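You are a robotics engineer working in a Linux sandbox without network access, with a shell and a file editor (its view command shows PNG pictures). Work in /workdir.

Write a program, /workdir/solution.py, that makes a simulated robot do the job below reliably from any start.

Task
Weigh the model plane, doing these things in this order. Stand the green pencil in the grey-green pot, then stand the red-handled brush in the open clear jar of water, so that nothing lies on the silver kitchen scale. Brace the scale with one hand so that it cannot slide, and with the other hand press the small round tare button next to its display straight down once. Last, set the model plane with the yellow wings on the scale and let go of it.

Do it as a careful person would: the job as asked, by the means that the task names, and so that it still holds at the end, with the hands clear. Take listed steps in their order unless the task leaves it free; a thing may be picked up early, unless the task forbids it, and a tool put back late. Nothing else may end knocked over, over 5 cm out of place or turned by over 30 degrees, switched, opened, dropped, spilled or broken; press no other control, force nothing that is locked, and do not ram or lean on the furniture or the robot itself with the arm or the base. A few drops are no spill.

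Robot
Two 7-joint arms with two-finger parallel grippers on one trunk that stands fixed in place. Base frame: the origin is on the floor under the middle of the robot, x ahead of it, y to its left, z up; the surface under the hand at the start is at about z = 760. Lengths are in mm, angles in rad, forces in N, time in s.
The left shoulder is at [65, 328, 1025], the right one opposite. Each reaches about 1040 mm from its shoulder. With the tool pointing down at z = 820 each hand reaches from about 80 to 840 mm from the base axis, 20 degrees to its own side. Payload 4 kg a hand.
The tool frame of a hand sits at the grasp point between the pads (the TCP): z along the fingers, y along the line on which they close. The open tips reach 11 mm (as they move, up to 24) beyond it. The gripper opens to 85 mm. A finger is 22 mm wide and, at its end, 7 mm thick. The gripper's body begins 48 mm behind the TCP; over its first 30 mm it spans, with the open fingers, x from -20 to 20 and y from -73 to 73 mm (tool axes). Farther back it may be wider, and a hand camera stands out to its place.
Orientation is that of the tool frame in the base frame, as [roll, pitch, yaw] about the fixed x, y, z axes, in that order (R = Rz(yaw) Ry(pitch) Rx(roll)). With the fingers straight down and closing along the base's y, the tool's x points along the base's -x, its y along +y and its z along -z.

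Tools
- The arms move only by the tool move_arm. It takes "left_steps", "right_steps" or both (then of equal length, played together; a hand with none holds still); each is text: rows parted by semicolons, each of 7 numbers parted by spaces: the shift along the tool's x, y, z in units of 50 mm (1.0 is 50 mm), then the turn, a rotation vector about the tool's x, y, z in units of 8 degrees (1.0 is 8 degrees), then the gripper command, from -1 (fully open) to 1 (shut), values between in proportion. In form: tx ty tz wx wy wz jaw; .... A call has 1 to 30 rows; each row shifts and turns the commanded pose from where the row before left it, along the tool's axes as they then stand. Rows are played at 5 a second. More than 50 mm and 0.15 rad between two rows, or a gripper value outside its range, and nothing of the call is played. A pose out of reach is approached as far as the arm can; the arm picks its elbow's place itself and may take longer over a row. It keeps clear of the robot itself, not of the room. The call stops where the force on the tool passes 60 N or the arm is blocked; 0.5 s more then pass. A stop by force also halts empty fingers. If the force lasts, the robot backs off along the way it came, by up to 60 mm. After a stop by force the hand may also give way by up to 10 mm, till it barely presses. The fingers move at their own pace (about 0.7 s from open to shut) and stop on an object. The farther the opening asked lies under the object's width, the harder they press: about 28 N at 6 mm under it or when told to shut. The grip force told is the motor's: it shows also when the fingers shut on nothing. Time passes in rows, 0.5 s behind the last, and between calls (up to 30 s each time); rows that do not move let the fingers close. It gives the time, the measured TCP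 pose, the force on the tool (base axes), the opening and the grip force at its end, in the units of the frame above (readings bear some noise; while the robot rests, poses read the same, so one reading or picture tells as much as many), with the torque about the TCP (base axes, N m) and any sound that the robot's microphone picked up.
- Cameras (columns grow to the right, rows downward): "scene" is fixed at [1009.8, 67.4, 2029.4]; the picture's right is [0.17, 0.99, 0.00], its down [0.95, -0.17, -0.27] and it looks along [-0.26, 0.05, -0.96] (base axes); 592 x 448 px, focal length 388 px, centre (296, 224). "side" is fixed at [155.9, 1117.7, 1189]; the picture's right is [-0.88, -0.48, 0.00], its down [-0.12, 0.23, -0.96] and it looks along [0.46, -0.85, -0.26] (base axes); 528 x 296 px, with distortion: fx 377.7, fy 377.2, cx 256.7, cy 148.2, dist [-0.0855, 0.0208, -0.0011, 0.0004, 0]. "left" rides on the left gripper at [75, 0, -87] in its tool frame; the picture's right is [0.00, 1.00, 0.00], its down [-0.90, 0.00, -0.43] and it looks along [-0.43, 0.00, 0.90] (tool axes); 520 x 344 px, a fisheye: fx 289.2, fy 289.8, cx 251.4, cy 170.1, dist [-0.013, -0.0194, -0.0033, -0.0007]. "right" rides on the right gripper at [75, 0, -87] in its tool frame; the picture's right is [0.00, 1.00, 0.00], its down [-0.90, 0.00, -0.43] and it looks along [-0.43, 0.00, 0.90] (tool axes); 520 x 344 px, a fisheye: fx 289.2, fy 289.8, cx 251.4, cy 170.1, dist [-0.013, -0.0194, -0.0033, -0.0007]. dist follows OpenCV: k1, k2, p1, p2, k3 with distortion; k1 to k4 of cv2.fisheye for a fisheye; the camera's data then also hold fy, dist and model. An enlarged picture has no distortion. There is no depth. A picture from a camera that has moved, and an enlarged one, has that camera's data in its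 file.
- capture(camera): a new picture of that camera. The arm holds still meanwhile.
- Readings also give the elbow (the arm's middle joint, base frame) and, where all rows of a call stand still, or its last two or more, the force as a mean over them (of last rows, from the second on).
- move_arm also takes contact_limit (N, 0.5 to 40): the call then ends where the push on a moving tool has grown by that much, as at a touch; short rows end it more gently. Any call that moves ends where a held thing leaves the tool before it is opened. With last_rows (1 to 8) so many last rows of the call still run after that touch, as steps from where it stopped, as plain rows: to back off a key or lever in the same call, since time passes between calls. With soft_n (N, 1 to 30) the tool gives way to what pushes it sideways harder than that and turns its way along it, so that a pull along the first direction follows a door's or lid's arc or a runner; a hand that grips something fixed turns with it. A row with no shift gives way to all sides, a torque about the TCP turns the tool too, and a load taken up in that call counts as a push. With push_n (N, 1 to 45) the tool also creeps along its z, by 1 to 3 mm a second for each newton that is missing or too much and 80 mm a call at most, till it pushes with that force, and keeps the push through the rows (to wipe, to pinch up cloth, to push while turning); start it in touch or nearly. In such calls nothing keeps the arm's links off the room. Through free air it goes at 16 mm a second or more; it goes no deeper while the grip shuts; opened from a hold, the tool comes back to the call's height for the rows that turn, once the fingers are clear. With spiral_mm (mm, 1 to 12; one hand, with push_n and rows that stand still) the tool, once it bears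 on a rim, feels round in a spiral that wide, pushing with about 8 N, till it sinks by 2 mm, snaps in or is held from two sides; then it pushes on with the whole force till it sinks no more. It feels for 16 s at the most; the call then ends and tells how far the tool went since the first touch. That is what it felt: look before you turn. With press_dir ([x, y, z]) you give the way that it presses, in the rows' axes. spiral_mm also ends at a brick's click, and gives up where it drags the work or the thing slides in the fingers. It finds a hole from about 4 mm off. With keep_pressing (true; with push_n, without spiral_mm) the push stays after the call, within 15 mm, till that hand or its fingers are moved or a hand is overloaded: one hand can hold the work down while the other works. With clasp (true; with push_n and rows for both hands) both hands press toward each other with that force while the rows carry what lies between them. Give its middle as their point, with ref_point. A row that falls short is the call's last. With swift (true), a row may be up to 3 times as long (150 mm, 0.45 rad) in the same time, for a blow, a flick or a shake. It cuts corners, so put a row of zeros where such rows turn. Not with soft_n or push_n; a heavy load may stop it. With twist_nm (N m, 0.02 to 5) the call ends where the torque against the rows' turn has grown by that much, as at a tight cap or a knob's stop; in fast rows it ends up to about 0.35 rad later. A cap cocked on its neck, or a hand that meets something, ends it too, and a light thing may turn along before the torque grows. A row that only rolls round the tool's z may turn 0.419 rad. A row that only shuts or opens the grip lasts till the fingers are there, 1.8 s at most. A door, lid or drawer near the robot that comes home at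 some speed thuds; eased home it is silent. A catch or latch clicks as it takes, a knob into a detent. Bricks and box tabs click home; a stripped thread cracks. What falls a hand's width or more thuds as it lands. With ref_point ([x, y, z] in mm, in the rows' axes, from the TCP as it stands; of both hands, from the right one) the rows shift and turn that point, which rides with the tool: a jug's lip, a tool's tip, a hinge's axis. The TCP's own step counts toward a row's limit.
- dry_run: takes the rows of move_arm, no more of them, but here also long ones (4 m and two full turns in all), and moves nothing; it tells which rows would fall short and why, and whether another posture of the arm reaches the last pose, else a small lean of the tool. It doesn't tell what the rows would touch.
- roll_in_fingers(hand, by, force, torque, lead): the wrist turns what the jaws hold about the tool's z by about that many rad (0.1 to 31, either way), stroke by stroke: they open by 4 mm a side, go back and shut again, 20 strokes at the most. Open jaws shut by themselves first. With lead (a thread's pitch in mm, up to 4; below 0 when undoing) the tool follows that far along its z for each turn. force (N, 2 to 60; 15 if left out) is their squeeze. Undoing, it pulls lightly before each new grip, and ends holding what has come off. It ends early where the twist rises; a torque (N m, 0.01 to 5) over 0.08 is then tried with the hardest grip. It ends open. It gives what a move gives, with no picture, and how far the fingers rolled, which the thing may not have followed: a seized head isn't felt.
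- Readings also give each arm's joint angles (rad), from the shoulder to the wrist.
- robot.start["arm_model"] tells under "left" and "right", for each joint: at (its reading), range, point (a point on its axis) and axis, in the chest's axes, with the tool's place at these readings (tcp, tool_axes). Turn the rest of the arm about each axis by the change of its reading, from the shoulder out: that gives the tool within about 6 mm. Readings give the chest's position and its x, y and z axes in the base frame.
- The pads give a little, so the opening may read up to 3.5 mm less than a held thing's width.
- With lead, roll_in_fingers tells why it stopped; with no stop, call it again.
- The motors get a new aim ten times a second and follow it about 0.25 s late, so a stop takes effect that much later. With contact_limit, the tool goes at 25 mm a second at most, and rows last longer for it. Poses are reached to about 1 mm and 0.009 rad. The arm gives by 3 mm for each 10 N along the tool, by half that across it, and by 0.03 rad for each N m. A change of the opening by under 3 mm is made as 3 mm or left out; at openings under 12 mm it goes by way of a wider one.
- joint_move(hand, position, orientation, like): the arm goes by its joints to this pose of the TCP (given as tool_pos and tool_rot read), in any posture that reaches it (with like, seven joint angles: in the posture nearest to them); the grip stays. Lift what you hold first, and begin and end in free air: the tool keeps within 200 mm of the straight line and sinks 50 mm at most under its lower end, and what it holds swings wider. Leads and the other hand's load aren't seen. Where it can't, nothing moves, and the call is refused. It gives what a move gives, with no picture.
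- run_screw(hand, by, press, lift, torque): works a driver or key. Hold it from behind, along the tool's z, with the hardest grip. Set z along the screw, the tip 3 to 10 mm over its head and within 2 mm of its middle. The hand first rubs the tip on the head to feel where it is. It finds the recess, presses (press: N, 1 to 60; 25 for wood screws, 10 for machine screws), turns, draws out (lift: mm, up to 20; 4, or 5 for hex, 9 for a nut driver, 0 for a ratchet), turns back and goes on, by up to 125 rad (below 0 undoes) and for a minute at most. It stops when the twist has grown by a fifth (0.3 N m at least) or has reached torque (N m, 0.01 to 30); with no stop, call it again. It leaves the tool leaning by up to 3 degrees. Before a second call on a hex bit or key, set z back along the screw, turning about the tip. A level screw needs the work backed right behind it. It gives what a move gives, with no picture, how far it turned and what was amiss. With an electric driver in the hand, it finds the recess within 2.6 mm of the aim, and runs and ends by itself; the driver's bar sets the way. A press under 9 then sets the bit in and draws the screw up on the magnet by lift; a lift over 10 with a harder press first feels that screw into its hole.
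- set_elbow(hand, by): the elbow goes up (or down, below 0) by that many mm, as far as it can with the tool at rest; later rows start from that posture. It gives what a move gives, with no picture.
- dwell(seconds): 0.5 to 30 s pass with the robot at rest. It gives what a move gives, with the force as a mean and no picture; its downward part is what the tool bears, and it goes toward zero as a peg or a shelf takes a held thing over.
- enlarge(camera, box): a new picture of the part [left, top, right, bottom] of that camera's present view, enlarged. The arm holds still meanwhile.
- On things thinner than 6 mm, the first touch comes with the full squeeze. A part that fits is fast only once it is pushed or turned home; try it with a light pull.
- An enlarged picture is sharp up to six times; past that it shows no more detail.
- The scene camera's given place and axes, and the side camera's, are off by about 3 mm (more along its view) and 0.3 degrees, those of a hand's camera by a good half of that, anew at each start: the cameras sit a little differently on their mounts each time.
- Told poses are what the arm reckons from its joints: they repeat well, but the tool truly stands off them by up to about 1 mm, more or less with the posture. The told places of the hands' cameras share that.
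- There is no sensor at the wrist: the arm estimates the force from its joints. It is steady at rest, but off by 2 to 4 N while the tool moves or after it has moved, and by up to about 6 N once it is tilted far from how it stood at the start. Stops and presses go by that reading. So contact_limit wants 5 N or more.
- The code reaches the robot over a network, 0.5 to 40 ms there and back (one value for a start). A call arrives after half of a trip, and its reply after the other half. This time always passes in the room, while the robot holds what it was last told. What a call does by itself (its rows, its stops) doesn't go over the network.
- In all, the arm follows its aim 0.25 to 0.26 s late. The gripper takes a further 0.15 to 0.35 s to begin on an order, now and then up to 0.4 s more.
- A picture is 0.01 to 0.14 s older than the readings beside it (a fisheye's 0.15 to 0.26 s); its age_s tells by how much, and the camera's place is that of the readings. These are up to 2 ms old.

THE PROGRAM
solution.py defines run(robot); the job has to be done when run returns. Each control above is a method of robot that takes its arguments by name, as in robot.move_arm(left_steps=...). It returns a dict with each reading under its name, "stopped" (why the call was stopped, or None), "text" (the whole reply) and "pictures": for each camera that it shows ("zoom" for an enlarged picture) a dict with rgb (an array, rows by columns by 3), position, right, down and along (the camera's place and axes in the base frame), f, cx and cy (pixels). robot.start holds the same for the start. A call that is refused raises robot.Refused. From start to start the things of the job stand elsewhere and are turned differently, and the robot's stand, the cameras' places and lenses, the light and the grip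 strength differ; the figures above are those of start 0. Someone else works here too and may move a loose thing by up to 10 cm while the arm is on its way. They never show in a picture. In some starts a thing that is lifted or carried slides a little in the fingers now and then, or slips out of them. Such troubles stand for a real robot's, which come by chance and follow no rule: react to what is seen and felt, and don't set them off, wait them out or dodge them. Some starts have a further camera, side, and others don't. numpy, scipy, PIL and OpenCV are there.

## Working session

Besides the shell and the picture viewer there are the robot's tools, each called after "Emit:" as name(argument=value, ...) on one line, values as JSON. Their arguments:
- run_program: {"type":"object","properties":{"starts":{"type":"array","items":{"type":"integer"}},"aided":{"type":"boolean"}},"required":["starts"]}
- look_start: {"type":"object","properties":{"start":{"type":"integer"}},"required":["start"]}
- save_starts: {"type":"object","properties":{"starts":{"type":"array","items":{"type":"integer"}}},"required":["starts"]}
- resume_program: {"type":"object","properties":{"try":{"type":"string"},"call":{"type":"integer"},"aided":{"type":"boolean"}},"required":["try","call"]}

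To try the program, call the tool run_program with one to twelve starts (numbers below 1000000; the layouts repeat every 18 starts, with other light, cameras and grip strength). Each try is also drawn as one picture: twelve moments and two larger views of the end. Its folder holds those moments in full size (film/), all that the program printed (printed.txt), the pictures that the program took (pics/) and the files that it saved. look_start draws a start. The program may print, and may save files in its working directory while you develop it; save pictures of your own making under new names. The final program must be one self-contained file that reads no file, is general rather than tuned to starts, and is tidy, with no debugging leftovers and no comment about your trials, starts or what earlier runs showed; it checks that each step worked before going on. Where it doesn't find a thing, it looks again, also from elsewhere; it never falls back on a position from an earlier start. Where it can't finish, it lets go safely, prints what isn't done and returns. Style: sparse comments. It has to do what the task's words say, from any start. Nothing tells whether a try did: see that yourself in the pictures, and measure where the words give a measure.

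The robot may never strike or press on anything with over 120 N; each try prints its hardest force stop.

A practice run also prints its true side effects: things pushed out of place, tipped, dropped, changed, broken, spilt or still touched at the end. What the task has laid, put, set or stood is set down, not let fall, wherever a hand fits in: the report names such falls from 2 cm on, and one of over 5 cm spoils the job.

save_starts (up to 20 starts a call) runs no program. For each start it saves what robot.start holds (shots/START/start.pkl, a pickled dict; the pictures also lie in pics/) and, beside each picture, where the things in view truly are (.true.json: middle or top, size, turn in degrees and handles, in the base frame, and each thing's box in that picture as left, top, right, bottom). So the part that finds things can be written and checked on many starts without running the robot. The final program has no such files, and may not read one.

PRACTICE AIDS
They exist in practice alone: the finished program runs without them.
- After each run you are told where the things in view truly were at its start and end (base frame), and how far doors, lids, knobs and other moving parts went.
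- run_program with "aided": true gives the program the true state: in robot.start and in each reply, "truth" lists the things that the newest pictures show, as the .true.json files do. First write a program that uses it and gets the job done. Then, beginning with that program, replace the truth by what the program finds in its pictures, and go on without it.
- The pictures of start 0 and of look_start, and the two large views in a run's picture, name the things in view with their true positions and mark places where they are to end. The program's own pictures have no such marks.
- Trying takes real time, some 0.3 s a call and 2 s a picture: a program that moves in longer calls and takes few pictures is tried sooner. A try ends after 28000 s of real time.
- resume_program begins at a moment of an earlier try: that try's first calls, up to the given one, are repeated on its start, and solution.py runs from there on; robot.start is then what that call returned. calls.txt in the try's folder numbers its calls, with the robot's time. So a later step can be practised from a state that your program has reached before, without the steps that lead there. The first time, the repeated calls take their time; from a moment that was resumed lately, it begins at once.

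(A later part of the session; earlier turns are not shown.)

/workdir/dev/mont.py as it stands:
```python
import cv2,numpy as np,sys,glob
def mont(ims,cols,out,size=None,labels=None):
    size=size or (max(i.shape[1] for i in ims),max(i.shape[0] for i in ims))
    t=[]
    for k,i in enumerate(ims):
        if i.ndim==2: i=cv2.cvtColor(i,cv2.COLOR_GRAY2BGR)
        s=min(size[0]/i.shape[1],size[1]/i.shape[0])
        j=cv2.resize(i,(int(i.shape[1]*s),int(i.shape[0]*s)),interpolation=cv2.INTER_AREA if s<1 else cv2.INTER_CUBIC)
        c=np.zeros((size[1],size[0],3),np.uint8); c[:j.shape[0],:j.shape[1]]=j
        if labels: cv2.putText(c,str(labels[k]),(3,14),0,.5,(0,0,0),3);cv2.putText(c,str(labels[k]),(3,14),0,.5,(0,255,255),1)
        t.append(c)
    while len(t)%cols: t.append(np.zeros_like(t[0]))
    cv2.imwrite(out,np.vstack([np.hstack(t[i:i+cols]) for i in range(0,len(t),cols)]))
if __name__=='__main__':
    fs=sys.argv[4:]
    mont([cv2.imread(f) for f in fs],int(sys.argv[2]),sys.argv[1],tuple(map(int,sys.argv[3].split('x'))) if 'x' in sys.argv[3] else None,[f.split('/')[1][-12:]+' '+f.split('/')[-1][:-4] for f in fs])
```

View /workdir/view/m.png

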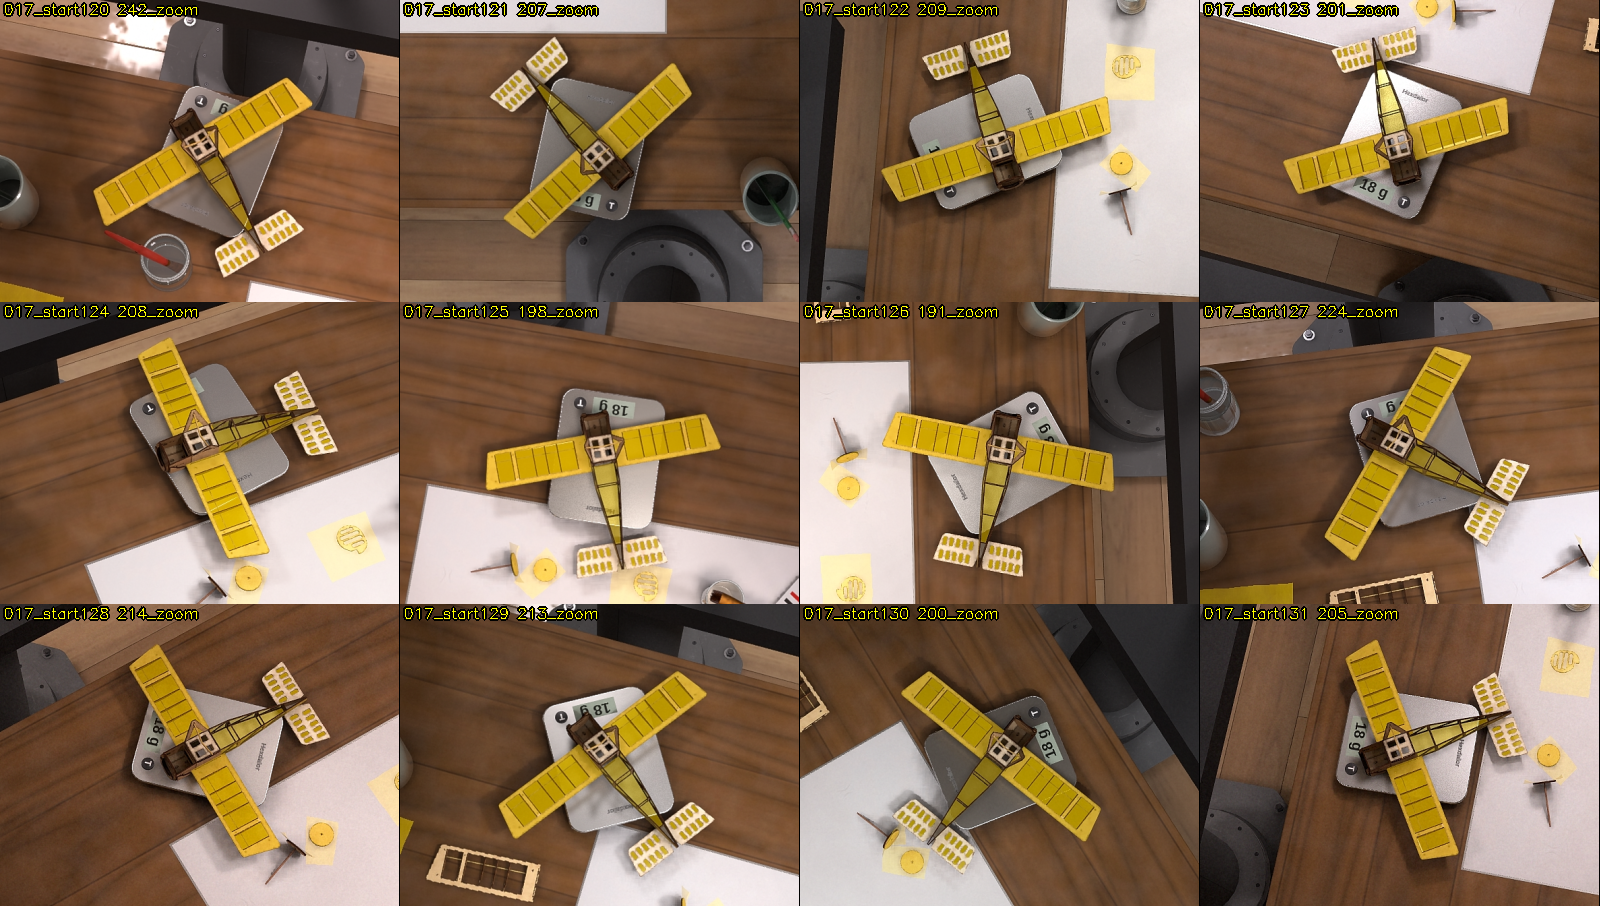

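View /workdir/runs/017_start120/film.png

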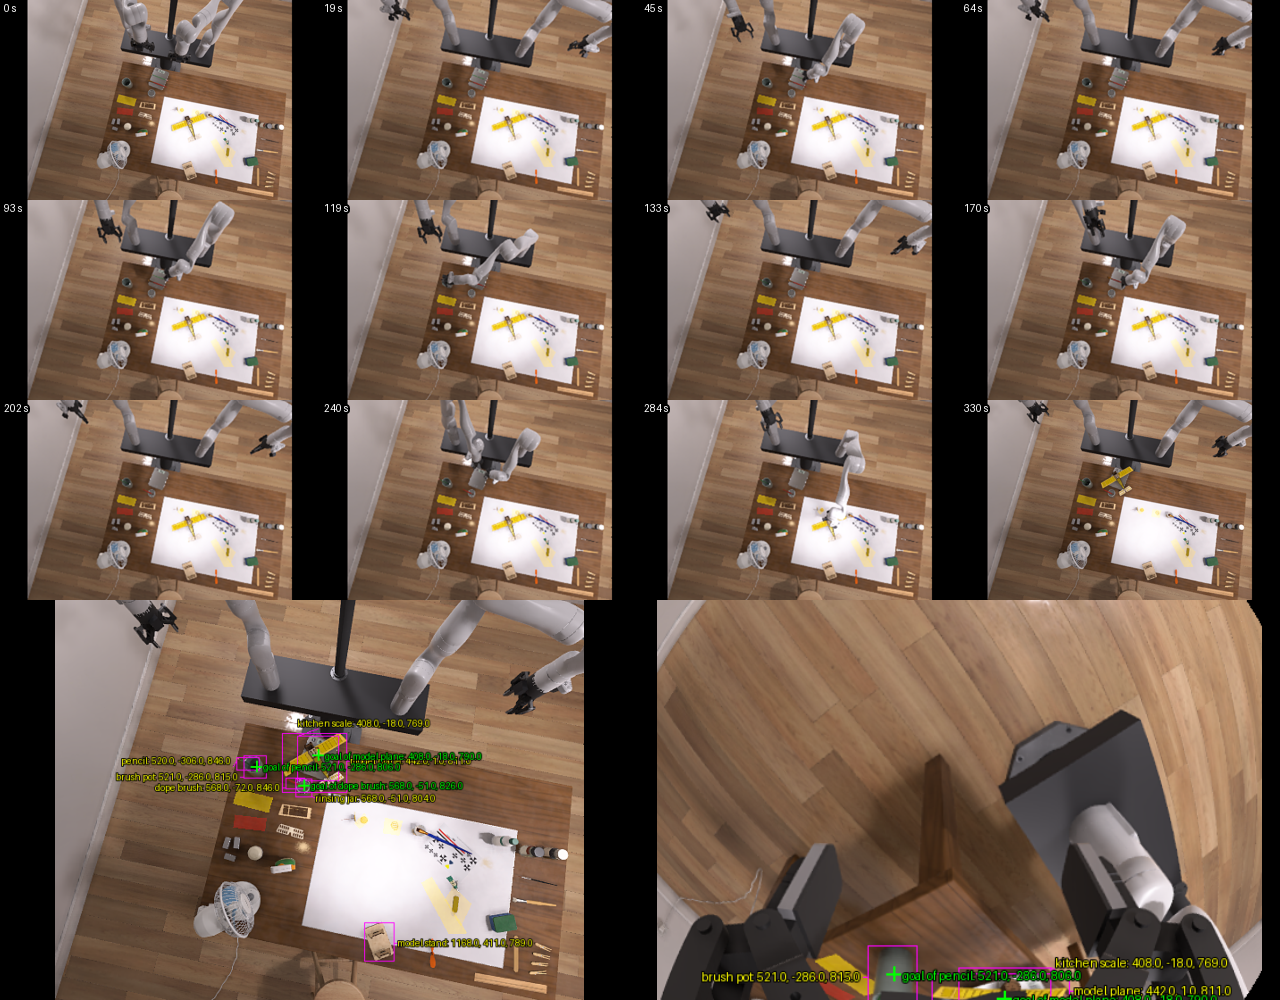

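Emit:
run_program(starts=[2004,3017,4030,5043,6056,7069,8082,9095,10108,11121,12134,13147])

```text
start 2004: the program ran to its end; ended at 298 s after 226 calls; force stops 0; side effects: none; picture: runs/018_start2004/film.png
truly, at the start (base frame, mm): pencil middle [363.0, 29.0, 782.0], turned -100.0 degrees; brush pot middle [494.0, -250.0, 815.0], turned 91.0 degrees; model stand middle [1133.0, 385.0, 789.0], turned 109.0 degrees; dope brush middle [428.0, 23.0, 783.0], turned -100.0 degrees; rinsing jar middle [536.0, -144.0, 804.0], turned 168.0 degrees; kitchen scale middle [375.0, 27.0, 769.0], turned -100.0 degrees; kitchen scale tare button middle [294.0, -8.0, 779.0], slid to -0.0 (shut 0.0, open 2.0); model plane middle [754.0, 312.0, 793.0], turned -58.0 degrees; tissue scrap middle [605.0, 159.0, 780.0], its own corners [[578.0, 146.0, 793.0], [630.0, 163.0, 801.0], [629.0, 177.0, 768.0], [579.0, 161.0, 761.0]], 41% lying open; wheel on a stick middle [607.0, 158.0, 776.0], turned 17.0 degrees; cocktail stick middle [617.0, 129.0, 769.0], turned 17.0 degrees; wheel middle [606.0, 203.0, 761.0], turned -70.0 degrees; tissue scrap middle [614.0, 196.0, 762.0], its own corners [[603.0, 232.0, 762.0], [574.0, 199.0, 761.0], [631.0, 162.0, 760.0], [650.0, 192.0, 761.0]], 100% lying open; tissue square middle [611.0, 339.0, 761.0], its own corners [[574.0, 382.0, 760.0], [575.0, 297.0, 760.0], [649.0, 300.0, 760.0], [646.0, 377.0, 760.0]], 100% lying open; rudder middle [605.0, 347.0, 761.0], turned -88.0 degrees; wing frame middle [630.0, -120.0, 762.0], turned -86.0 degrees
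truly, at the end (base frame, mm): pencil middle [489.0, -261.0, 841.0], turned 65.0 degrees; brush pot middle [494.0, -250.0, 815.0], turned 91.0 degrees; model stand middle [1133.0, 385.0, 789.0], turned 109.0 degrees; dope brush middle [534.0, -165.0, 847.0], turned 77.0 degrees; rinsing jar middle [536.0, -144.0, 804.0], turned 168.0 degrees; kitchen scale middle [359.0, -69.0, 769.0], turned -101.0 degrees; kitchen scale tare button middle [277.0, -102.0, 779.0], slid to -0.0 (shut 0.0, open 2.0); model plane middle [405.0, -62.0, 811.0], turned -70.0 degrees
truly, parts that move: kitchen scale tare button slides from 0 (shut) to 2 (open) mm: -0 at the start, -0 to 2 on the way, -0 at the end; water mister trigger turns from 0 (shut) to 20 (open) degrees: -0 at the start, -0 to -0 on the way, -0 at the end; dial turns from 0 (shut) to 355 (open) degrees: 0 at the start, 0 to 0 on the way, 0 at the end
Setback: the scale has been moved.
Done: the plane lies on the tared scale.

start 3017: the program ran to its end; ended at 364 s after 239 calls; force stops 0; side effects: none; picture: runs/018_start3017/film.png
truly, at the start (base frame, mm): pencil middle [480.0, 264.0, 782.0], turned -64.0 degrees; brush pot middle [597.0, -120.0, 815.0], turned -92.0 degrees; model stand middle [1177.0, 390.0, 789.0], turned -82.0 degrees; dope brush middle [537.0, 296.0, 783.0], turned -64.0 degrees; rinsing jar middle [443.0, -150.0, 804.0], turned 57.0 degrees; kitchen scale middle [491.0, 269.0, 769.0], turned -64.0 degrees; kitchen scale tare button middle [445.0, 193.0, 779.0], slid to -0.0 (shut 0.0, open 2.0); model plane middle [854.0, 312.0, 793.0], turned -58.0 degrees
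truly, at the end (base frame, mm): pencil middle [597.0, -132.0, 841.0], turned 92.0 degrees; brush pot middle [597.0, -120.0, 815.0], turned -92.0 degrees; model stand middle [1177.0, 390.0, 789.0], turned -82.0 degrees; dope brush middle [439.0, -170.0, 846.0], turned 76.0 degrees; rinsing jar middle [443.0, -150.0, 804.0], turned 57.0 degrees; kitchen scale middle [491.0, 269.0, 769.0], turned -64.0 degrees; kitchen scale tare button middle [445.0, 193.0, 779.0], slid to -0.0 (shut 0.0, open 2.0); model plane middle [509.0, 306.0, 811.0], turned -13.0 degrees
truly, parts that move: kitchen scale tare button slides from 0 (shut) to 2 (open) mm: -0 at the start, -0 to 2 on the way, -0 at the end; dial turns from 0 (shut) to 355 (open) degrees: 0 at the start, 0 to 0 on the way, 0 at the end; water mister trigger turns from 0 (shut) to 20 (open) degrees: -0 at the start, -0 to -0 on the way, -0 at the end
Setback: it slipped out of the fingers.
Setback: it slipped out of the fingers.
Done: the plane lies on the tared scale.

start 4030: the program ran to its end; ended at 264 s after 190 calls; force stops 0; side effects: none; picture: runs/018_start4030/film.png
truly, at the start (base frame, mm): pencil middle [396.0, 177.0, 782.0], turned -82.0 degrees; brush pot middle [354.0, -150.0, 815.0], turned -178.0 degrees; model stand middle [1099.0, 254.0, 789.0], turned 42.0 degrees; dope brush middle [460.0, 191.0, 783.0], turned -82.0 degrees; rinsing jar middle [365.0, -326.0, 804.0], turned 43.0 degrees; kitchen scale middle [408.0, 179.0, 769.0], turned -82.0 degrees; kitchen scale tare button middle [342.0, 121.0, 779.0], slid to -0.0 (shut 0.0, open 2.0); model plane middle [754.0, 262.0, 793.0], turned -58.0 degrees; paste glass middle [607.0, 399.0, 788.0],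 turned -90.0 degrees; rudder middle [605.0, 297.0, 761.0], turned -88.0 degrees; tissue square middle [611.0, 289.0, 761.0], its own corners [[574.0, 332.0, 760.0], [575.0, 247.0, 760.0], [649.0, 250.0, 760.0], [646.0, 327.0, 760.0]], 100% lying open; wheel middle [606.0, 153.0, 761.0], turned -70.0 degrees; tissue scrap middle [605.0, 109.0, 780.0], its own corners [[578.0, 96.0, 793.0], [630.0, 113.0, 801.0], [629.0, 127.0, 768.0], [579.0, 111.0, 761.0]], 41% lying open; tissue scrap middle [614.0, 146.0, 762.0], its own corners [[603.0, 182.0, 762.0], [574.0, 149.0, 761.0], [631.0, 112.0, 760.0], [650.0, 142.0, 761.0]], 100% lying open; wheel on a stick middle [607.0, 108.0, 776.0], turned 17.0 degrees; paste brush middle [634.0, 521.0, 799.0], turned -101.0 degrees
truly, at the end (base frame, mm): pencil middle [345.0, -158.0, 841.0], turned 42.0 degrees; brush pot middle [354.0, -150.0, 815.0], turned -178.0 degrees; model stand middle [1099.0, 254.0, 789.0], turned 42.0 degrees; dope brush middle [361.0, -346.0, 847.0], turned 76.0 degrees; rinsing jar middle [365.0, -326.0, 804.0], turned 43.0 degrees; kitchen scale middle [408.0, 179.0, 769.0], turned -82.0 degrees; kitchen scale tare button middle [342.0, 121.0, 779.0], slid to -0.0 (shut 0.0, open 2.0); model plane middle [423.0, 216.0, 811.0], turned -1.0 degrees
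truly, parts that move: kitchen scale tare button slides from 0 (shut) to 2 (open) mm: -0 at the start, -0 to 2 on the way, -0 at the end
Done: the plane lies on the tared scale.

start 5043: the program ran to its end; ended at 274 s after 175 calls; force stops 0; side effects: none; picture: runs/018_start5043/film.png
truly, at the start (base frame, mm): pencil middle [420.0, 45.0, 782.0], turned -60.0 degrees; brush pot middle [524.0, -246.0, 815.0], turned -49.0 degrees; model stand middle [1152.0, 224.0, 789.0], turned 148.0 degrees; dope brush middle [473.0, 82.0, 783.0], turned -60.0 degrees; rinsing jar middle [466.0, -352.0, 804.0], turned 93.0 degrees; kitchen scale middle [430.0, 51.0, 769.0], turned -60.0 degrees; kitchen scale tare button middle [391.0, -28.0, 779.0], slid to -0.0 (shut 0.0, open 2.0); model plane middle [754.0, 362.0, 793.0], turned -58.0 degrees; tissue scrap middle [605.0, 209.0, 780.0], its own corners [[578.0, 196.0, 793.0], [630.0, 213.0, 801.0], [629.0, 227.0, 768.0], [579.0, 211.0, 761.0]], 41% lying open; wheel on a stick middle [607.0, 208.0, 776.0], turned 17.0 degrees; cocktail stick middle [617.0, 179.0, 769.0], turned 17.0 degrees; wheel middle [606.0, 253.0, 761.0], turned -70.0 degrees; tissue scrap middle [614.0, 246.0, 762.0], its own corners [[603.0, 282.0, 762.0], [574.0, 249.0, 761.0], [631.0, 212.0, 760.0], [650.0, 242.0, 761.0]], 100% lying open; wing tissue middle [620.0, -275.0, 760.0], its own corners [[588.0, -185.0, 760.0], [578.0, -360.0, 760.0], [652.0, -364.0, 760.0], [662.0, -189.0, 760.0]], 100% lying open; wing frame middle [630.0, -70.0, 762.0], turned -86.0 degrees
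truly, at the end (base frame, mm): pencil middle [530.0, -256.0, 841.0], turned 117.0 degrees; brush pot middle [524.0, -246.0, 815.0], turned -49.0 degrees; model stand middle [1152.0, 224.0, 789.0], turned 148.0 degrees; dope brush middle [483.0, -364.0, 846.0], turned 151.0 degrees; rinsing jar middle [466.0, -352.0, 804.0], turned 93.0 degrees; kitchen scale middle [430.0, 51.0, 769.0], turned -60.0 degrees; kitchen scale tare button middle [391.0, -28.0, 779.0], slid to -0.0 (shut 0.0, open 2.0); model plane middle [468.0, 77.0, 811.0], turned -47.0 degrees
truly, parts that move: kitchen scale tare button slides from 0 (shut) to 2 (open) mm: -0 at the start, -0 to 2 on the way, -0 at the end; water mister trigger turns from 0 (shut) to 20 (open) degrees: -0 at the start, -0 to -0 on the way, -0 at the end; dial turns from 0 (shut) to 355 (open) degrees: 0 at the start, 0 to 0 on the way, 0 at the end
Done: the plane lies on the tared scale.

start 6056: the program ran to its end; ended at 332 s after 226 calls; force stops 0; side effects: none; picture: runs/018_start6056/film.png
truly, at the start (base frame, mm): pencil middle [429.0, -70.0, 782.0], turned -73.0 degrees; brush pot middle [427.0, -266.0, 815.0], turned 13.0 degrees; model stand middle [1183.0, 122.0, 789.0], turned 70.0 degrees; dope brush middle [489.0, -46.0, 783.0], turned -73.0 degrees; rinsing jar middle [499.0, -437.0, 804.0], turned -123.0 degrees; kitchen scale middle [440.0, -66.0, 769.0], turned -73.0 degrees; kitchen scale tare button middle [384.0, -134.0, 779.0], slid to -0.0 (shut 0.0, open 2.0); model plane middle [804.0, 262.0, 793.0], turned -58.0 degrees; tissue scrap middle [655.0, 109.0, 780.0], its own corners [[628.0, 96.0, 793.0], [680.0, 113.0, 801.0], [679.0, 127.0,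 768.0], [629.0, 111.0, 761.0]], 41% lying open; wheel on a stick middle [657.0, 108.0, 776.0], turned 17.0 degrees; wheel middle [656.0, 153.0, 761.0], turned -70.0 degrees; tissue scrap middle [664.0, 146.0, 762.0], its own corners [[653.0, 182.0, 762.0], [624.0, 149.0, 761.0], [681.0, 112.0, 760.0], [700.0, 142.0, 761.0]], 100% lying open; tissue square middle [661.0, 289.0, 761.0], its own corners [[624.0, 332.0, 760.0], [625.0, 247.0, 760.0], [699.0, 250.0, 760.0], [696.0, 327.0, 760.0]], 100% lying open; rudder middle [655.0, 297.0, 761.0], turned -88.0 degrees
truly, at the end (base frame, mm): pencil middle [432.0, -277.0, 841.0], turned 123.0 degrees; brush pot middle [427.0, -266.0, 815.0], turned 13.0 degrees; model stand middle [1183.0, 122.0, 789.0], turned 70.0 degrees; dope brush middle [509.0, -419.0, 846.0], turned -120.0 degrees; rinsing jar middle [499.0, -437.0, 804.0], turned -123.0 degrees; kitchen scale middle [440.0, -66.0, 769.0], turned -73.0 degrees; kitchen scale tare button middle [384.0, -134.0, 779.0], slid to -0.0 (shut 0.0, open 2.0); model plane middle [469.0, -35.0, 811.0], turned -25.0 degrees
truly, parts that move: kitchen scale tare button slides from 0 (shut) to 2 (open) mm: -0 at the start, -0 to 2 on the way, -0 at the end; water mister trigger turns from 0 (shut) to 20 (open) degrees: -0 at the start, -0 to -0 on the way, -0 at the end; dial turns from 0 (shut) to 355 (open) degrees: 0 at the start, 0 to 0 on the way, 0 at the end
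Setback: it slipped out of the fingers.
Done: the plane lies on the tared scale.

start 7069: the program ran to its end; ended at 265 s after 178 calls; force stops 0; side effects: none; picture: runs/018_start7069/film.png
truly, at the start (base frame, mm): pencil middle [431.0, 79.0, 782.0], turned -102.0 degrees; brush pot middle [393.0, -182.0, 815.0], turned -73.0 degrees; model stand middle [1211.0, 235.0, 789.0], turned -150.0 degrees; dope brush middle [496.0, 70.0, 783.0], turned -102.0 degrees; rinsing jar middle [459.0, -455.0, 804.0], turned 175.0 degrees; kitchen scale middle [443.0, 76.0, 769.0], turned -102.0 degrees; kitchen scale tare button middle [361.0, 44.0, 779.0], slid to -0.0 (shut 0.0, open 2.0); model plane middle [854.0, 262.0, 793.0], turned -58.0 degrees
truly, at the end (base frame, mm): pencil middle [392.0, -194.0, 841.0], turned 75.0 degrees; brush pot middle [393.0, -182.0, 815.0], turned -73.0 degrees; model stand middle [1211.0, 235.0, 789.0], turned -150.0 degrees; dope brush middle [461.0, -476.0, 846.0], turned 90.0 degrees; rinsing jar middle [459.0, -455.0, 804.0], turned 175.0 degrees; kitchen scale middle [443.0, 76.0, 769.0], turned -102.0 degrees; kitchen scale tare button middle [360.0, 44.0, 779.0], slid to -0.0 (shut 0.0, open 2.0); model plane middle [478.0, 98.0, 811.0], turned -47.0 degrees
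truly, parts that move: kitchen scale tare button slides from 0 (shut) to 2 (open) mm: -0 at the start, -0 to 2 on the way, -0 at the end; water mister trigger turns from 0 (shut) to 20 (open) degrees: -0 at the start, -0 to -0 on the way, -0 at the end
Done: the plane lies on the tared scale.

start 8082: the program ran to its end; ended at 273 s after 179 calls; force stops 0; side effects: none; picture: runs/018_start8082/film.png
truly, at the start (base frame, mm): pencil middle [419.0, 213.0, 782.0], turned -63.0 degrees; brush pot middle [364.0, -4.0, 815.0], turned 45.0 degrees; model stand middle [1178.0, 428.0, 789.0], turned 66.0 degrees; dope brush middle [475.0, 248.0, 783.0], turned -63.0 degrees; rinsing jar middle [523.0, -120.0, 804.0], turned 104.0 degrees; kitchen scale middle [430.0, 219.0, 769.0], turned -63.0 degrees; kitchen scale tare button middle [387.0, 142.0, 779.0], slid to -0.0 (shut 0.0, open 2.0); model plane middle [804.0, 362.0, 793.0], turned -58.0 degrees; paste glass middle [657.0, 499.0, 788.0], turned -90.0 degrees; rudder middle [655.0, 397.0, 761.0], turned -88.0 degrees; tissue square middle [661.0, 389.0, 761.0], its own corners [[624.0, 432.0, 760.0], [625.0, 347.0, 760.0], [699.0, 350.0, 760.0], [696.0, 427.0, 760.0]], 100% lying open; wheel middle [656.0, 253.0, 761.0], turned -70.0 degrees; tissue scrap middle [655.0, 209.0, 780.0], its own corners [[628.0, 196.0, 793.0], [680.0, 213.0, 801.0], [679.0, 227.0, 768.0], [629.0, 211.0, 761.0]], 41% lying open; paste brush middle [684.0, 621.0, 799.0], turned -101.0 degrees; tissue scrap middle [664.0, 246.0, 762.0], its own corners [[653.0, 282.0, 762.0], [624.0, 249.0, 761.0], [681.0, 212.0, 760.0], [700.0, 242.0, 761.0]], 100% lying open; wheel on a stick middle [657.0, 208.0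, 776.0], turned 17.0 degrees
truly, at the end (base frame, mm): pencil middle [354.0, -12.0, 841.0], turned 53.0 degrees; brush pot middle [364.0, -4.0, 815.0], turned 45.0 degrees; model stand middle [1178.0, 428.0, 789.0], turned 66.0 degrees; dope brush middle [519.0, -140.0, 846.0], turned 75.0 degrees; rinsing jar middle [523.0, -120.0, 804.0], turned 104.0 degrees; kitchen scale middle [430.0, 219.0, 769.0], turned -63.0 degrees; kitchen scale tare button middle [387.0, 142.0, 779.0], slid to -0.0 (shut 0.0, open 2.0); model plane middle [445.0, 262.0, 811.0], turned -2.0 degrees
truly, parts that move: kitchen scale tare button slides from 0 (shut) to 2 (open) mm: -0 at the start, -0 to 2 on the way, -0 at the end; water mister trigger turns from 0 (shut) to 20 (open) degrees: -0 at the start, -0 to -0 on the way, -0 at the end; dial turns from 0 (shut) to 355 (open) degrees: 0 at the start, 0 to 0 on the way, 0 at the end
Done: the plane lies on the tared scale.

start 9095: the program ran to its end; ended at 268 s after 178 calls; force stops 0; side effects: none; picture: runs/018_start9095/film.png
truly, at the start (base frame, mm): pencil middle [443.0, 176.0, 782.0], turned -89.0 degrees; brush pot middle [585.0, -374.0, 815.0], turned -6.0 degrees; model stand middle [1188.0, 404.0, 789.0], turned 48.0 degrees; dope brush middle [508.0, 182.0, 783.0], turned -89.0 degrees; rinsing jar middle [403.0, -380.0, 804.0], turned 17.0 degrees; kitchen scale middle [455.0, 176.0, 769.0], turned -89.0 degrees; kitchen scale tare button middle [382.0, 126.0, 779.0], slid to -0.0 (shut 0.0, open 2.0); model plane middle [804.0, 312.0, 793.0], turned -58.0 degrees; rudder middle [655.0, 348.0, 761.0], turned -88.0 degrees; tissue square middle [661.0, 339.0, 761.0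], its own corners [[624.0, 382.0, 760.0], [625.0, 297.0, 760.0], [699.0, 300.0, 760.0], [696.0, 377.0, 760.0]], 100% lying open; tissue scrap middle [655.0, 159.0, 780.0], its own corners [[628.0, 146.0, 793.0], [680.0, 163.0, 801.0], [679.0, 177.0, 768.0], [629.0, 161.0, 761.0]], 41% lying open; paste glass middle [657.0, 449.0, 788.0], turned -90.0 degrees; wheel middle [656.0, 203.0, 761.0], turned -70.0 degrees; wheel on a stick middle [657.0, 158.0, 776.0], turned 17.0 degrees; tissue scrap middle [664.0, 196.0, 762.0], its own corners [[653.0, 232.0, 762.0], [624.0, 199.0, 761.0], [681.0, 162.0, 760.0], [700.0, 192.0, 761.0]], 100% lying open; paste brush middle [683.0, 571.0, 799.0], turned -101.0 degrees
truly, at the end (base frame, mm): pencil middle [589.0, -393.0, 846.0], turned 113.0 degrees; brush pot middle [585.0, -374.0, 815.0], turned -6.0 degrees; model stand middle [1188.0, 404.0, 789.0], turned 48.0 degrees; dope brush middle [401.0, -400.0, 847.0], turned 76.0 degrees; rinsing jar middle [403.0, -380.0, 804.0], turned 17.0 degrees; kitchen scale middle [455.0, 176.0, 769.0], turned -89.0 degrees; kitchen scale tare button middle [382.0, 126.0, 779.0], slid to -0.0 (shut 0.0, open 2.0); model plane middle [494.0, 203.0, 811.0], turned -58.0 degrees
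truly, parts that move: kitchen scale tare button slides from 0 (shut) to 2 (open) mm: -0 at the start, -0 to 2 on the way, -0 at the end; dial turns from 0 (shut) to 355 (open) degrees: 0 at the start, 0 to 0 on the way, 0 at the end; water mister trigger turns from 0 (shut) to 20 (open) degrees: -0 at the start, -0 to -0 on the way, -0 at the end
Done: the plane lies on the tared scale.

start 10108: the program ran to its end; ended at 275 s after 188 calls; force stops 0; side effects: none; picture: runs/018_start10108/film.png
truly, at the start (base frame, mm): pencil middle [418.0, 28.0, 782.0], turned -75.0 degrees; brush pot middle [571.0, -385.0, 815.0], turned -49.0 degrees; model stand middle [1234.0, 312.0, 789.0], turned -8.0 degrees; dope brush middle [480.0, 49.0, 783.0], turned -75.0 degrees; rinsing jar middle [645.0, -148.0, 804.0], turned -102.0 degrees; kitchen scale middle [430.0, 31.0, 769.0], turned -75.0 degrees; kitchen scale tare button middle [371.0, -35.0, 779.0], slid to -0.0 (shut 0.0, open 2.0); model plane middle [854.0, 312.0, 793.0], turned -58.0 degrees; tissue scrap middle [705.0, 159.0, 780.0], its own corners [[678.0, 146.0, 793.0], [730.0, 163.0, 801.0], [729.0, 177.0, 768.0], [679.0, 161.0, 761.0]], 41% lying open; wheel on a stick middle [707.0, 158.0, 776.0], turned 17.0 degrees; wheel middle [706.0, 203.0, 761.0], turned -70.0 degrees; tissue scrap middle [714.0, 196.0, 762.0], its own corners [[703.0, 232.0, 762.0], [674.0, 199.0, 761.0], [731.0, 162.0, 760.0], [750.0, 192.0, 761.0]], 100% lying open
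truly, at the end (base frame, mm): pencil middle [577.0, -404.0, 847.0], turned 122.0 degrees; brush pot middle [571.0, -385.0, 815.0], turned -49.0 degrees; model stand middle [1234.0, 312.0, 789.0], turned -8.0 degrees; dope brush middle [663.0, -158.0, 846.0], turned 150.0 degrees; rinsing jar middle [645.0, -148.0, 804.0], turned -102.0 degrees; kitchen scale middle [430.0, 31.0, 769.0], turned -75.0 degrees; kitchen scale tare button middle [371.0, -35.0, 779.0], slid to -0.0 (shut 0.0, open 2.0); model plane middle [470.0, 49.0, 811.0], turned -59.0 degrees
truly, parts that move: kitchen scale tare button slides from 0 (shut) to 2 (open) mm: -0 at the start, -0 to 2 on the way, -0 at the end; water mister trigger turns from 0 (shut) to 20 (open) degrees: -0 at the start, -0 to -0 on the way, -0 at the end; dial turns from 0 (shut) to 355 (open) degrees: 0 at the start, 0 to 0 on the way, 0 at the end
Done: the plane lies on the tared scale.

start 11121: the program ran to its end; ended at 284 s after 204 calls; force stops 0; side effects: none; picture: runs/018_start11121/film.png
truly, at the start (base frame, mm): pencil middle [381.0, 141.0, 782.0], turned -98.0 degrees; brush pot middle [442.0, -434.0, 815.0], turned 22.0 degrees; model stand middle [1157.0, 373.0, 789.0], turned -34.0 degrees; dope brush middle [446.0, 136.0, 783.0], turned -98.0 degrees; rinsing jar middle [464.0, -300.0, 804.0], turned -147.0 degrees; kitchen scale middle [393.0, 139.0, 769.0], turned -98.0 degrees; kitchen scale tare button middle [313.0, 101.0, 779.0], slid to -0.0 (shut 0.0, open 2.0); model plane middle [754.0, 262.0, 793.0], turned -58.0 degrees; wing frame middle [630.0, -170.0, 762.0], turned -86.0 degrees; tissue scrap middle [605.0, 109.0, 780.0], its own corners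 [[578.0, 96.0, 793.0], [630.0, 113.0, 801.0], [629.0, 127.0, 768.0], [579.0, 111.0, 761.0]], 41% lying open; wheel on a stick middle [607.0, 108.0, 776.0], turned 17.0 degrees; wheel middle [606.0, 153.0, 761.0], turned -70.0 degrees; tissue scrap middle [614.0, 146.0, 762.0], its own corners [[603.0, 182.0, 762.0], [574.0, 149.0, 761.0], [631.0, 112.0, 760.0], [650.0, 142.0, 761.0]], 100% lying open; cocktail stick middle [617.0, 79.0, 769.0], turned 17.0 degrees; tissue square middle [611.0, 289.0, 761.0], its own corners [[574.0, 332.0, 760.0], [575.0, 247.0, 760.0], [649.0, 250.0, 760.0], [646.0, 327.0, 760.0]], 100% lying open; rudder middle [605.0, 297.0, 761.0], turned -88.0 degrees
truly, at the end (base frame, mm): pencil middle [446.0, -446.0, 841.0], turned 95.0 degrees; brush pot middle [442.0, -434.0, 815.0], turned 22.0 degrees; model stand middle [1157.0, 373.0, 789.0], turned -34.0 degrees; dope brush middle [461.0, -321.0, 846.0], turned 76.0 degrees; rinsing jar middle [464.0, -300.0, 804.0], turned -147.0 degrees; kitchen scale middle [436.0, 219.0, 769.0], turned -95.0 degrees; kitchen scale tare button middle [358.0, 176.0, 779.0], slid to -0.0 (shut 0.0, open 2.0); model plane middle [448.0, 255.0, 811.0], turned 9.0 degrees
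truly, parts that move: kitchen scale tare button slides from 0 (shut) to 2 (open) mm: -0 at the start, -0 to 2 on the way, -0 at the end; water mister trigger turns from 0 (shut) to 20 (open) degrees: -0 at the start, -0 to -0 on the way, -0 at the end; dial turns from 0 (shut) to 355 (open) degrees: 0 at the start, 0 to 0 on the way, 0 at the end
Setback: the bracing hand did not find the scale.
Done: the plane lies on the tared scale.

start 12134: the program ran to its end; ended at 260 s after 183 calls; force stops 0; side effects: none; picture: runs/018_start12134/film.png
truly, at the start (base frame, mm): pencil middle [462.0, 173.0, 782.0], turned -45.0 degrees; brush pot middle [469.0, -336.0, 815.0], turned -141.0 degrees; model stand middle [1193.0, 270.0, 789.0], turned 143.0 degrees; dope brush middle [504.0, 223.0, 783.0], turned -45.0 degrees; rinsing jar middle [355.0, -277.0, 804.0], turned 99.0 degrees; kitchen scale middle [470.0, 182.0, 769.0], turned -45.0 degrees; kitchen scale tare button middle [453.0, 95.0, 779.0], slid to -0.0 (shut 0.0, open 2.0); model plane middle [804.0, 362.0, 793.0], turned -58.0 degrees; wing frame middle [680.0, -70.0, 762.0], turned -86.0 degrees
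truly, at the end (base frame, mm): pencil middle [467.0, -355.0, 846.0], turned 73.0 degrees; brush pot middle [469.0, -336.0, 815.0], turned -141.0 degrees; model stand middle [1193.0, 270.0, 789.0], turned 143.0 degrees; dope brush middle [347.0, -296.0, 847.0], turned 61.0 degrees; rinsing jar middle [355.0, -277.0, 804.0], turned 99.0 degrees; kitchen scale middle [470.0, 182.0, 769.0], turned -45.0 degrees; kitchen scale tare button middle [453.0, 95.0, 779.0], slid to -0.0 (shut 0.0, open 2.0); model plane middle [484.0, 226.0, 811.0], turned -1.0 degrees
truly, parts that move: kitchen scale tare button slides from 0 (shut) to 2 (open) mm: -0 at the start, -0 to 2 on the way, -0 at the end; water mister trigger turns from 0 (shut) to 20 (open) degrees: -0 at the start, -0 to -0 on the way, -0 at the end
Done: the plane lies on the tared scale.

start 13147: the program ran to its end; ended at 281 s after 195 calls; force stops 0; side effects: none; picture: runs/018_start13147/film.png
truly, at the start (base frame, mm): pencil middle [536.0, -45.0, 782.0], turned -92.0 degrees; brush pot middle [507.0, -442.0, 815.0], turned 140.0 degrees; model stand middle [1118.0, 318.0, 789.0], turned -178.0 degrees; dope brush middle [601.0, -42.0, 783.0], turned -92.0 degrees; rinsing jar middle [580.0, -214.0, 804.0], turned 137.0 degrees; kitchen scale middle [548.0, -45.0, 769.0], turned -92.0 degrees; kitchen scale tare button middle [473.0, -91.0, 779.0], slid to -0.0 (shut 0.0, open 2.0); model plane middle [854.0, 262.0, 793.0], turned -58.0 degrees
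truly, at the end (base frame, mm): pencil middle [507.0, -454.0, 841.0], turned 96.0 degrees; brush pot middle [507.0, -442.0, 815.0], turned 140.0 degrees; model stand middle [1118.0, 318.0, 789.0], turned -178.0 degrees; dope brush middle [582.0, -234.0, 847.0], turned 91.0 degrees; rinsing jar middle [580.0, -214.0, 804.0], turned 137.0 degrees; kitchen scale middle [548.0, -45.0, 769.0], turned -92.0 degrees; kitchen scale tare button middle [473.0, -91.0, 779.0], slid to -0.0 (shut 0.0, open 2.0); model plane middle [591.0, -61.0, 811.0], turned -115.0 degrees
truly, parts that move: kitchen scale tare button slides from 0 (shut) to 2 (open) mm: -0 at the start, -0 to 2 on the way, -0 at the end; water mister trigger turns from 0 (shut) to 20 (open) degrees: -0 at the start, -0 to -0 on the way, -0 at the end; dial turns from 0 (shut) to 355 (open) degrees: 0 at the start, 0 to 0 on the way, 0 at the end
Done: the plane lies on the tared scale.
```

```bash
cd /workdir && export OMP_NUM_THREADS=1 OPENBLAS_NUM_THREADS=1; for d in runs/018_start*; do ls $d/pics/*zoom.png | tail -1; done > /tmp/l.txt; python dev/mont.py view/m.png 4 400x302 $(cat /tmp/l.txt); for d in runs/01[678]_start*; do echo -n "$(grep -c dwell $d/calls.txt) "; done; echo; for s in 3017 6056 4030; do awk '{printf "%s", substr($4,1,1)}' runs/018_start$s/calls.txt; echo; done; cmp solution.py runs/018_start3017/solution.py && echo same
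```

```text
1 1 1 1 1 1 1 1 1 1 1 1 1 1 1 1 1 1 1 1 1 1 1 1 1 1 1 1 1 1 1 1 1 1 1 1 
jjjcecececemjjcmcmmmmmmmmjjeeejeejeeeeeecejjcmcmmmmmmjmeemeemeeeeeeeeeeeemmjjjeeeeeeeeeeeeecejjcmcmmmmmmmjjeeejeejeeeeeeeecejjcmcmmmmmmmjmeemeememmjjjeeeeeeeeeeeeeeemmjcmcmmmmjjcmmmmmmmdjjmjeeeeeeeeeceemmjjjcmcmmmmmemmemmmmmmmmemmjjeeeeeee
jjjcecececemjjjjcmcmmmmmmmjjjjeeemjeejeeeeeecemjjjjcmcmmmmmmmjmeemeemeeeeemmjjjeeeeeeeeeeecejjjjjcmcmmmmmmjmecmeeeeeecmeeeeeemmjjjjeeeeeeeeeeeeeemmjjcmccmmmmjjmcmmmmmdmjmjjeeeeeeeeeeceemmjjjcmcmmmmmemmemmmmmmmmmmmeeeeemmjjjeee
jjjeeeeeeeeeeeeemjjcmcmmmmmmmjjmeemeemeeeeeemmjjjeeeeeeeeeeeeeejjcmcmmmmmmjmecmeeeeeecmeeeeeemmjjjeeeeeeeeeeeeeeeeemmjcmcmmmmjjcmmmmmmdjjmjeeeeeeeeeeceemmjjjcmcmmmmmemmemmmmmmmmmmmemmjjjeee
same
```

View /workdir/view/m.png

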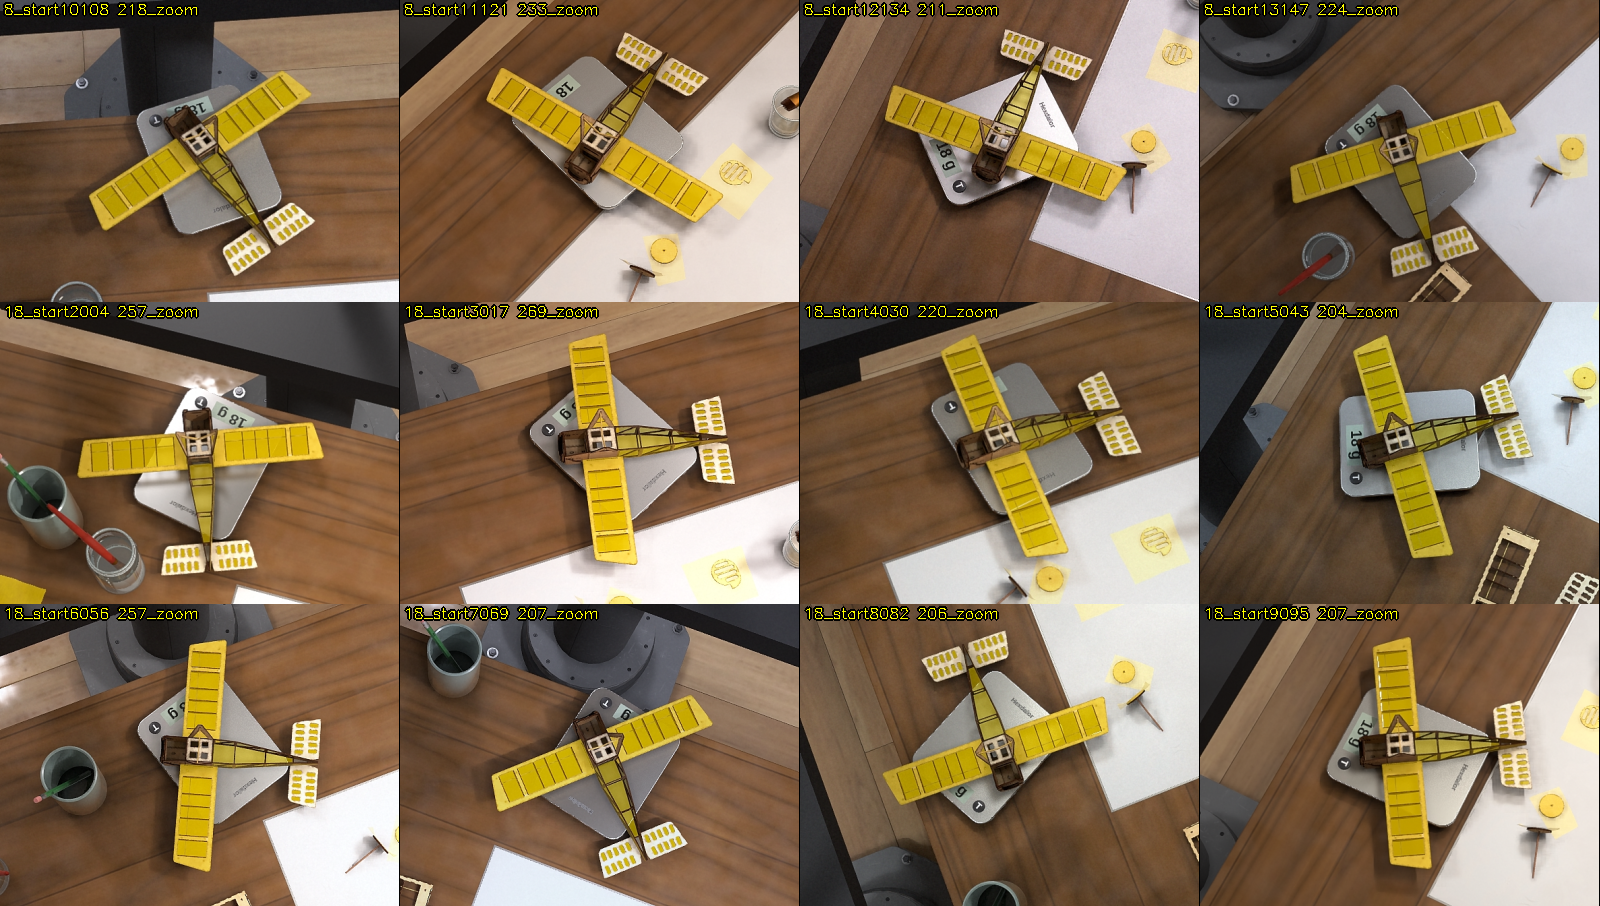

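View /workdir/runs/018_start3017/film.png

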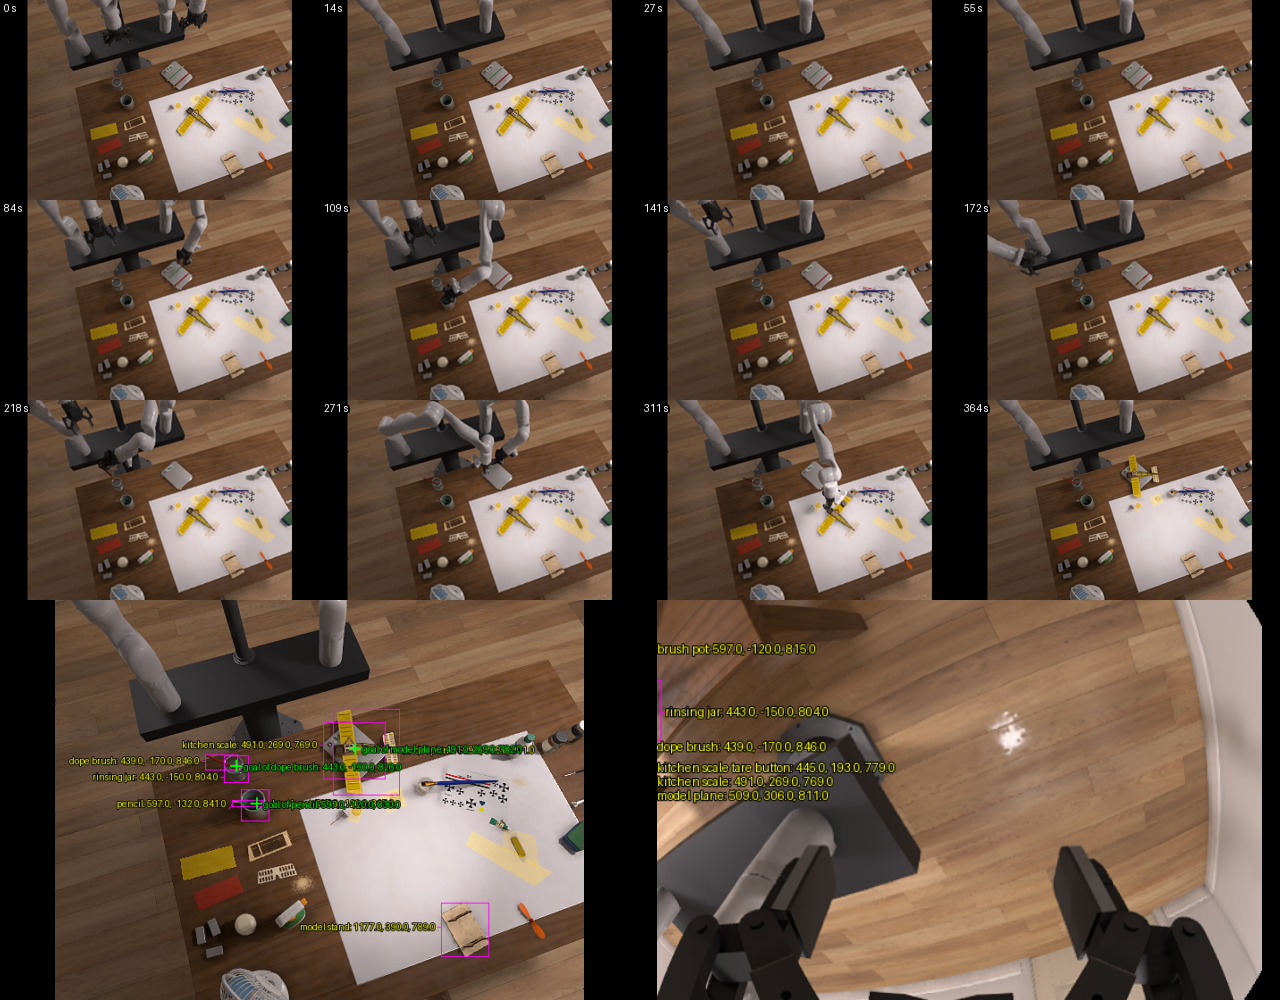

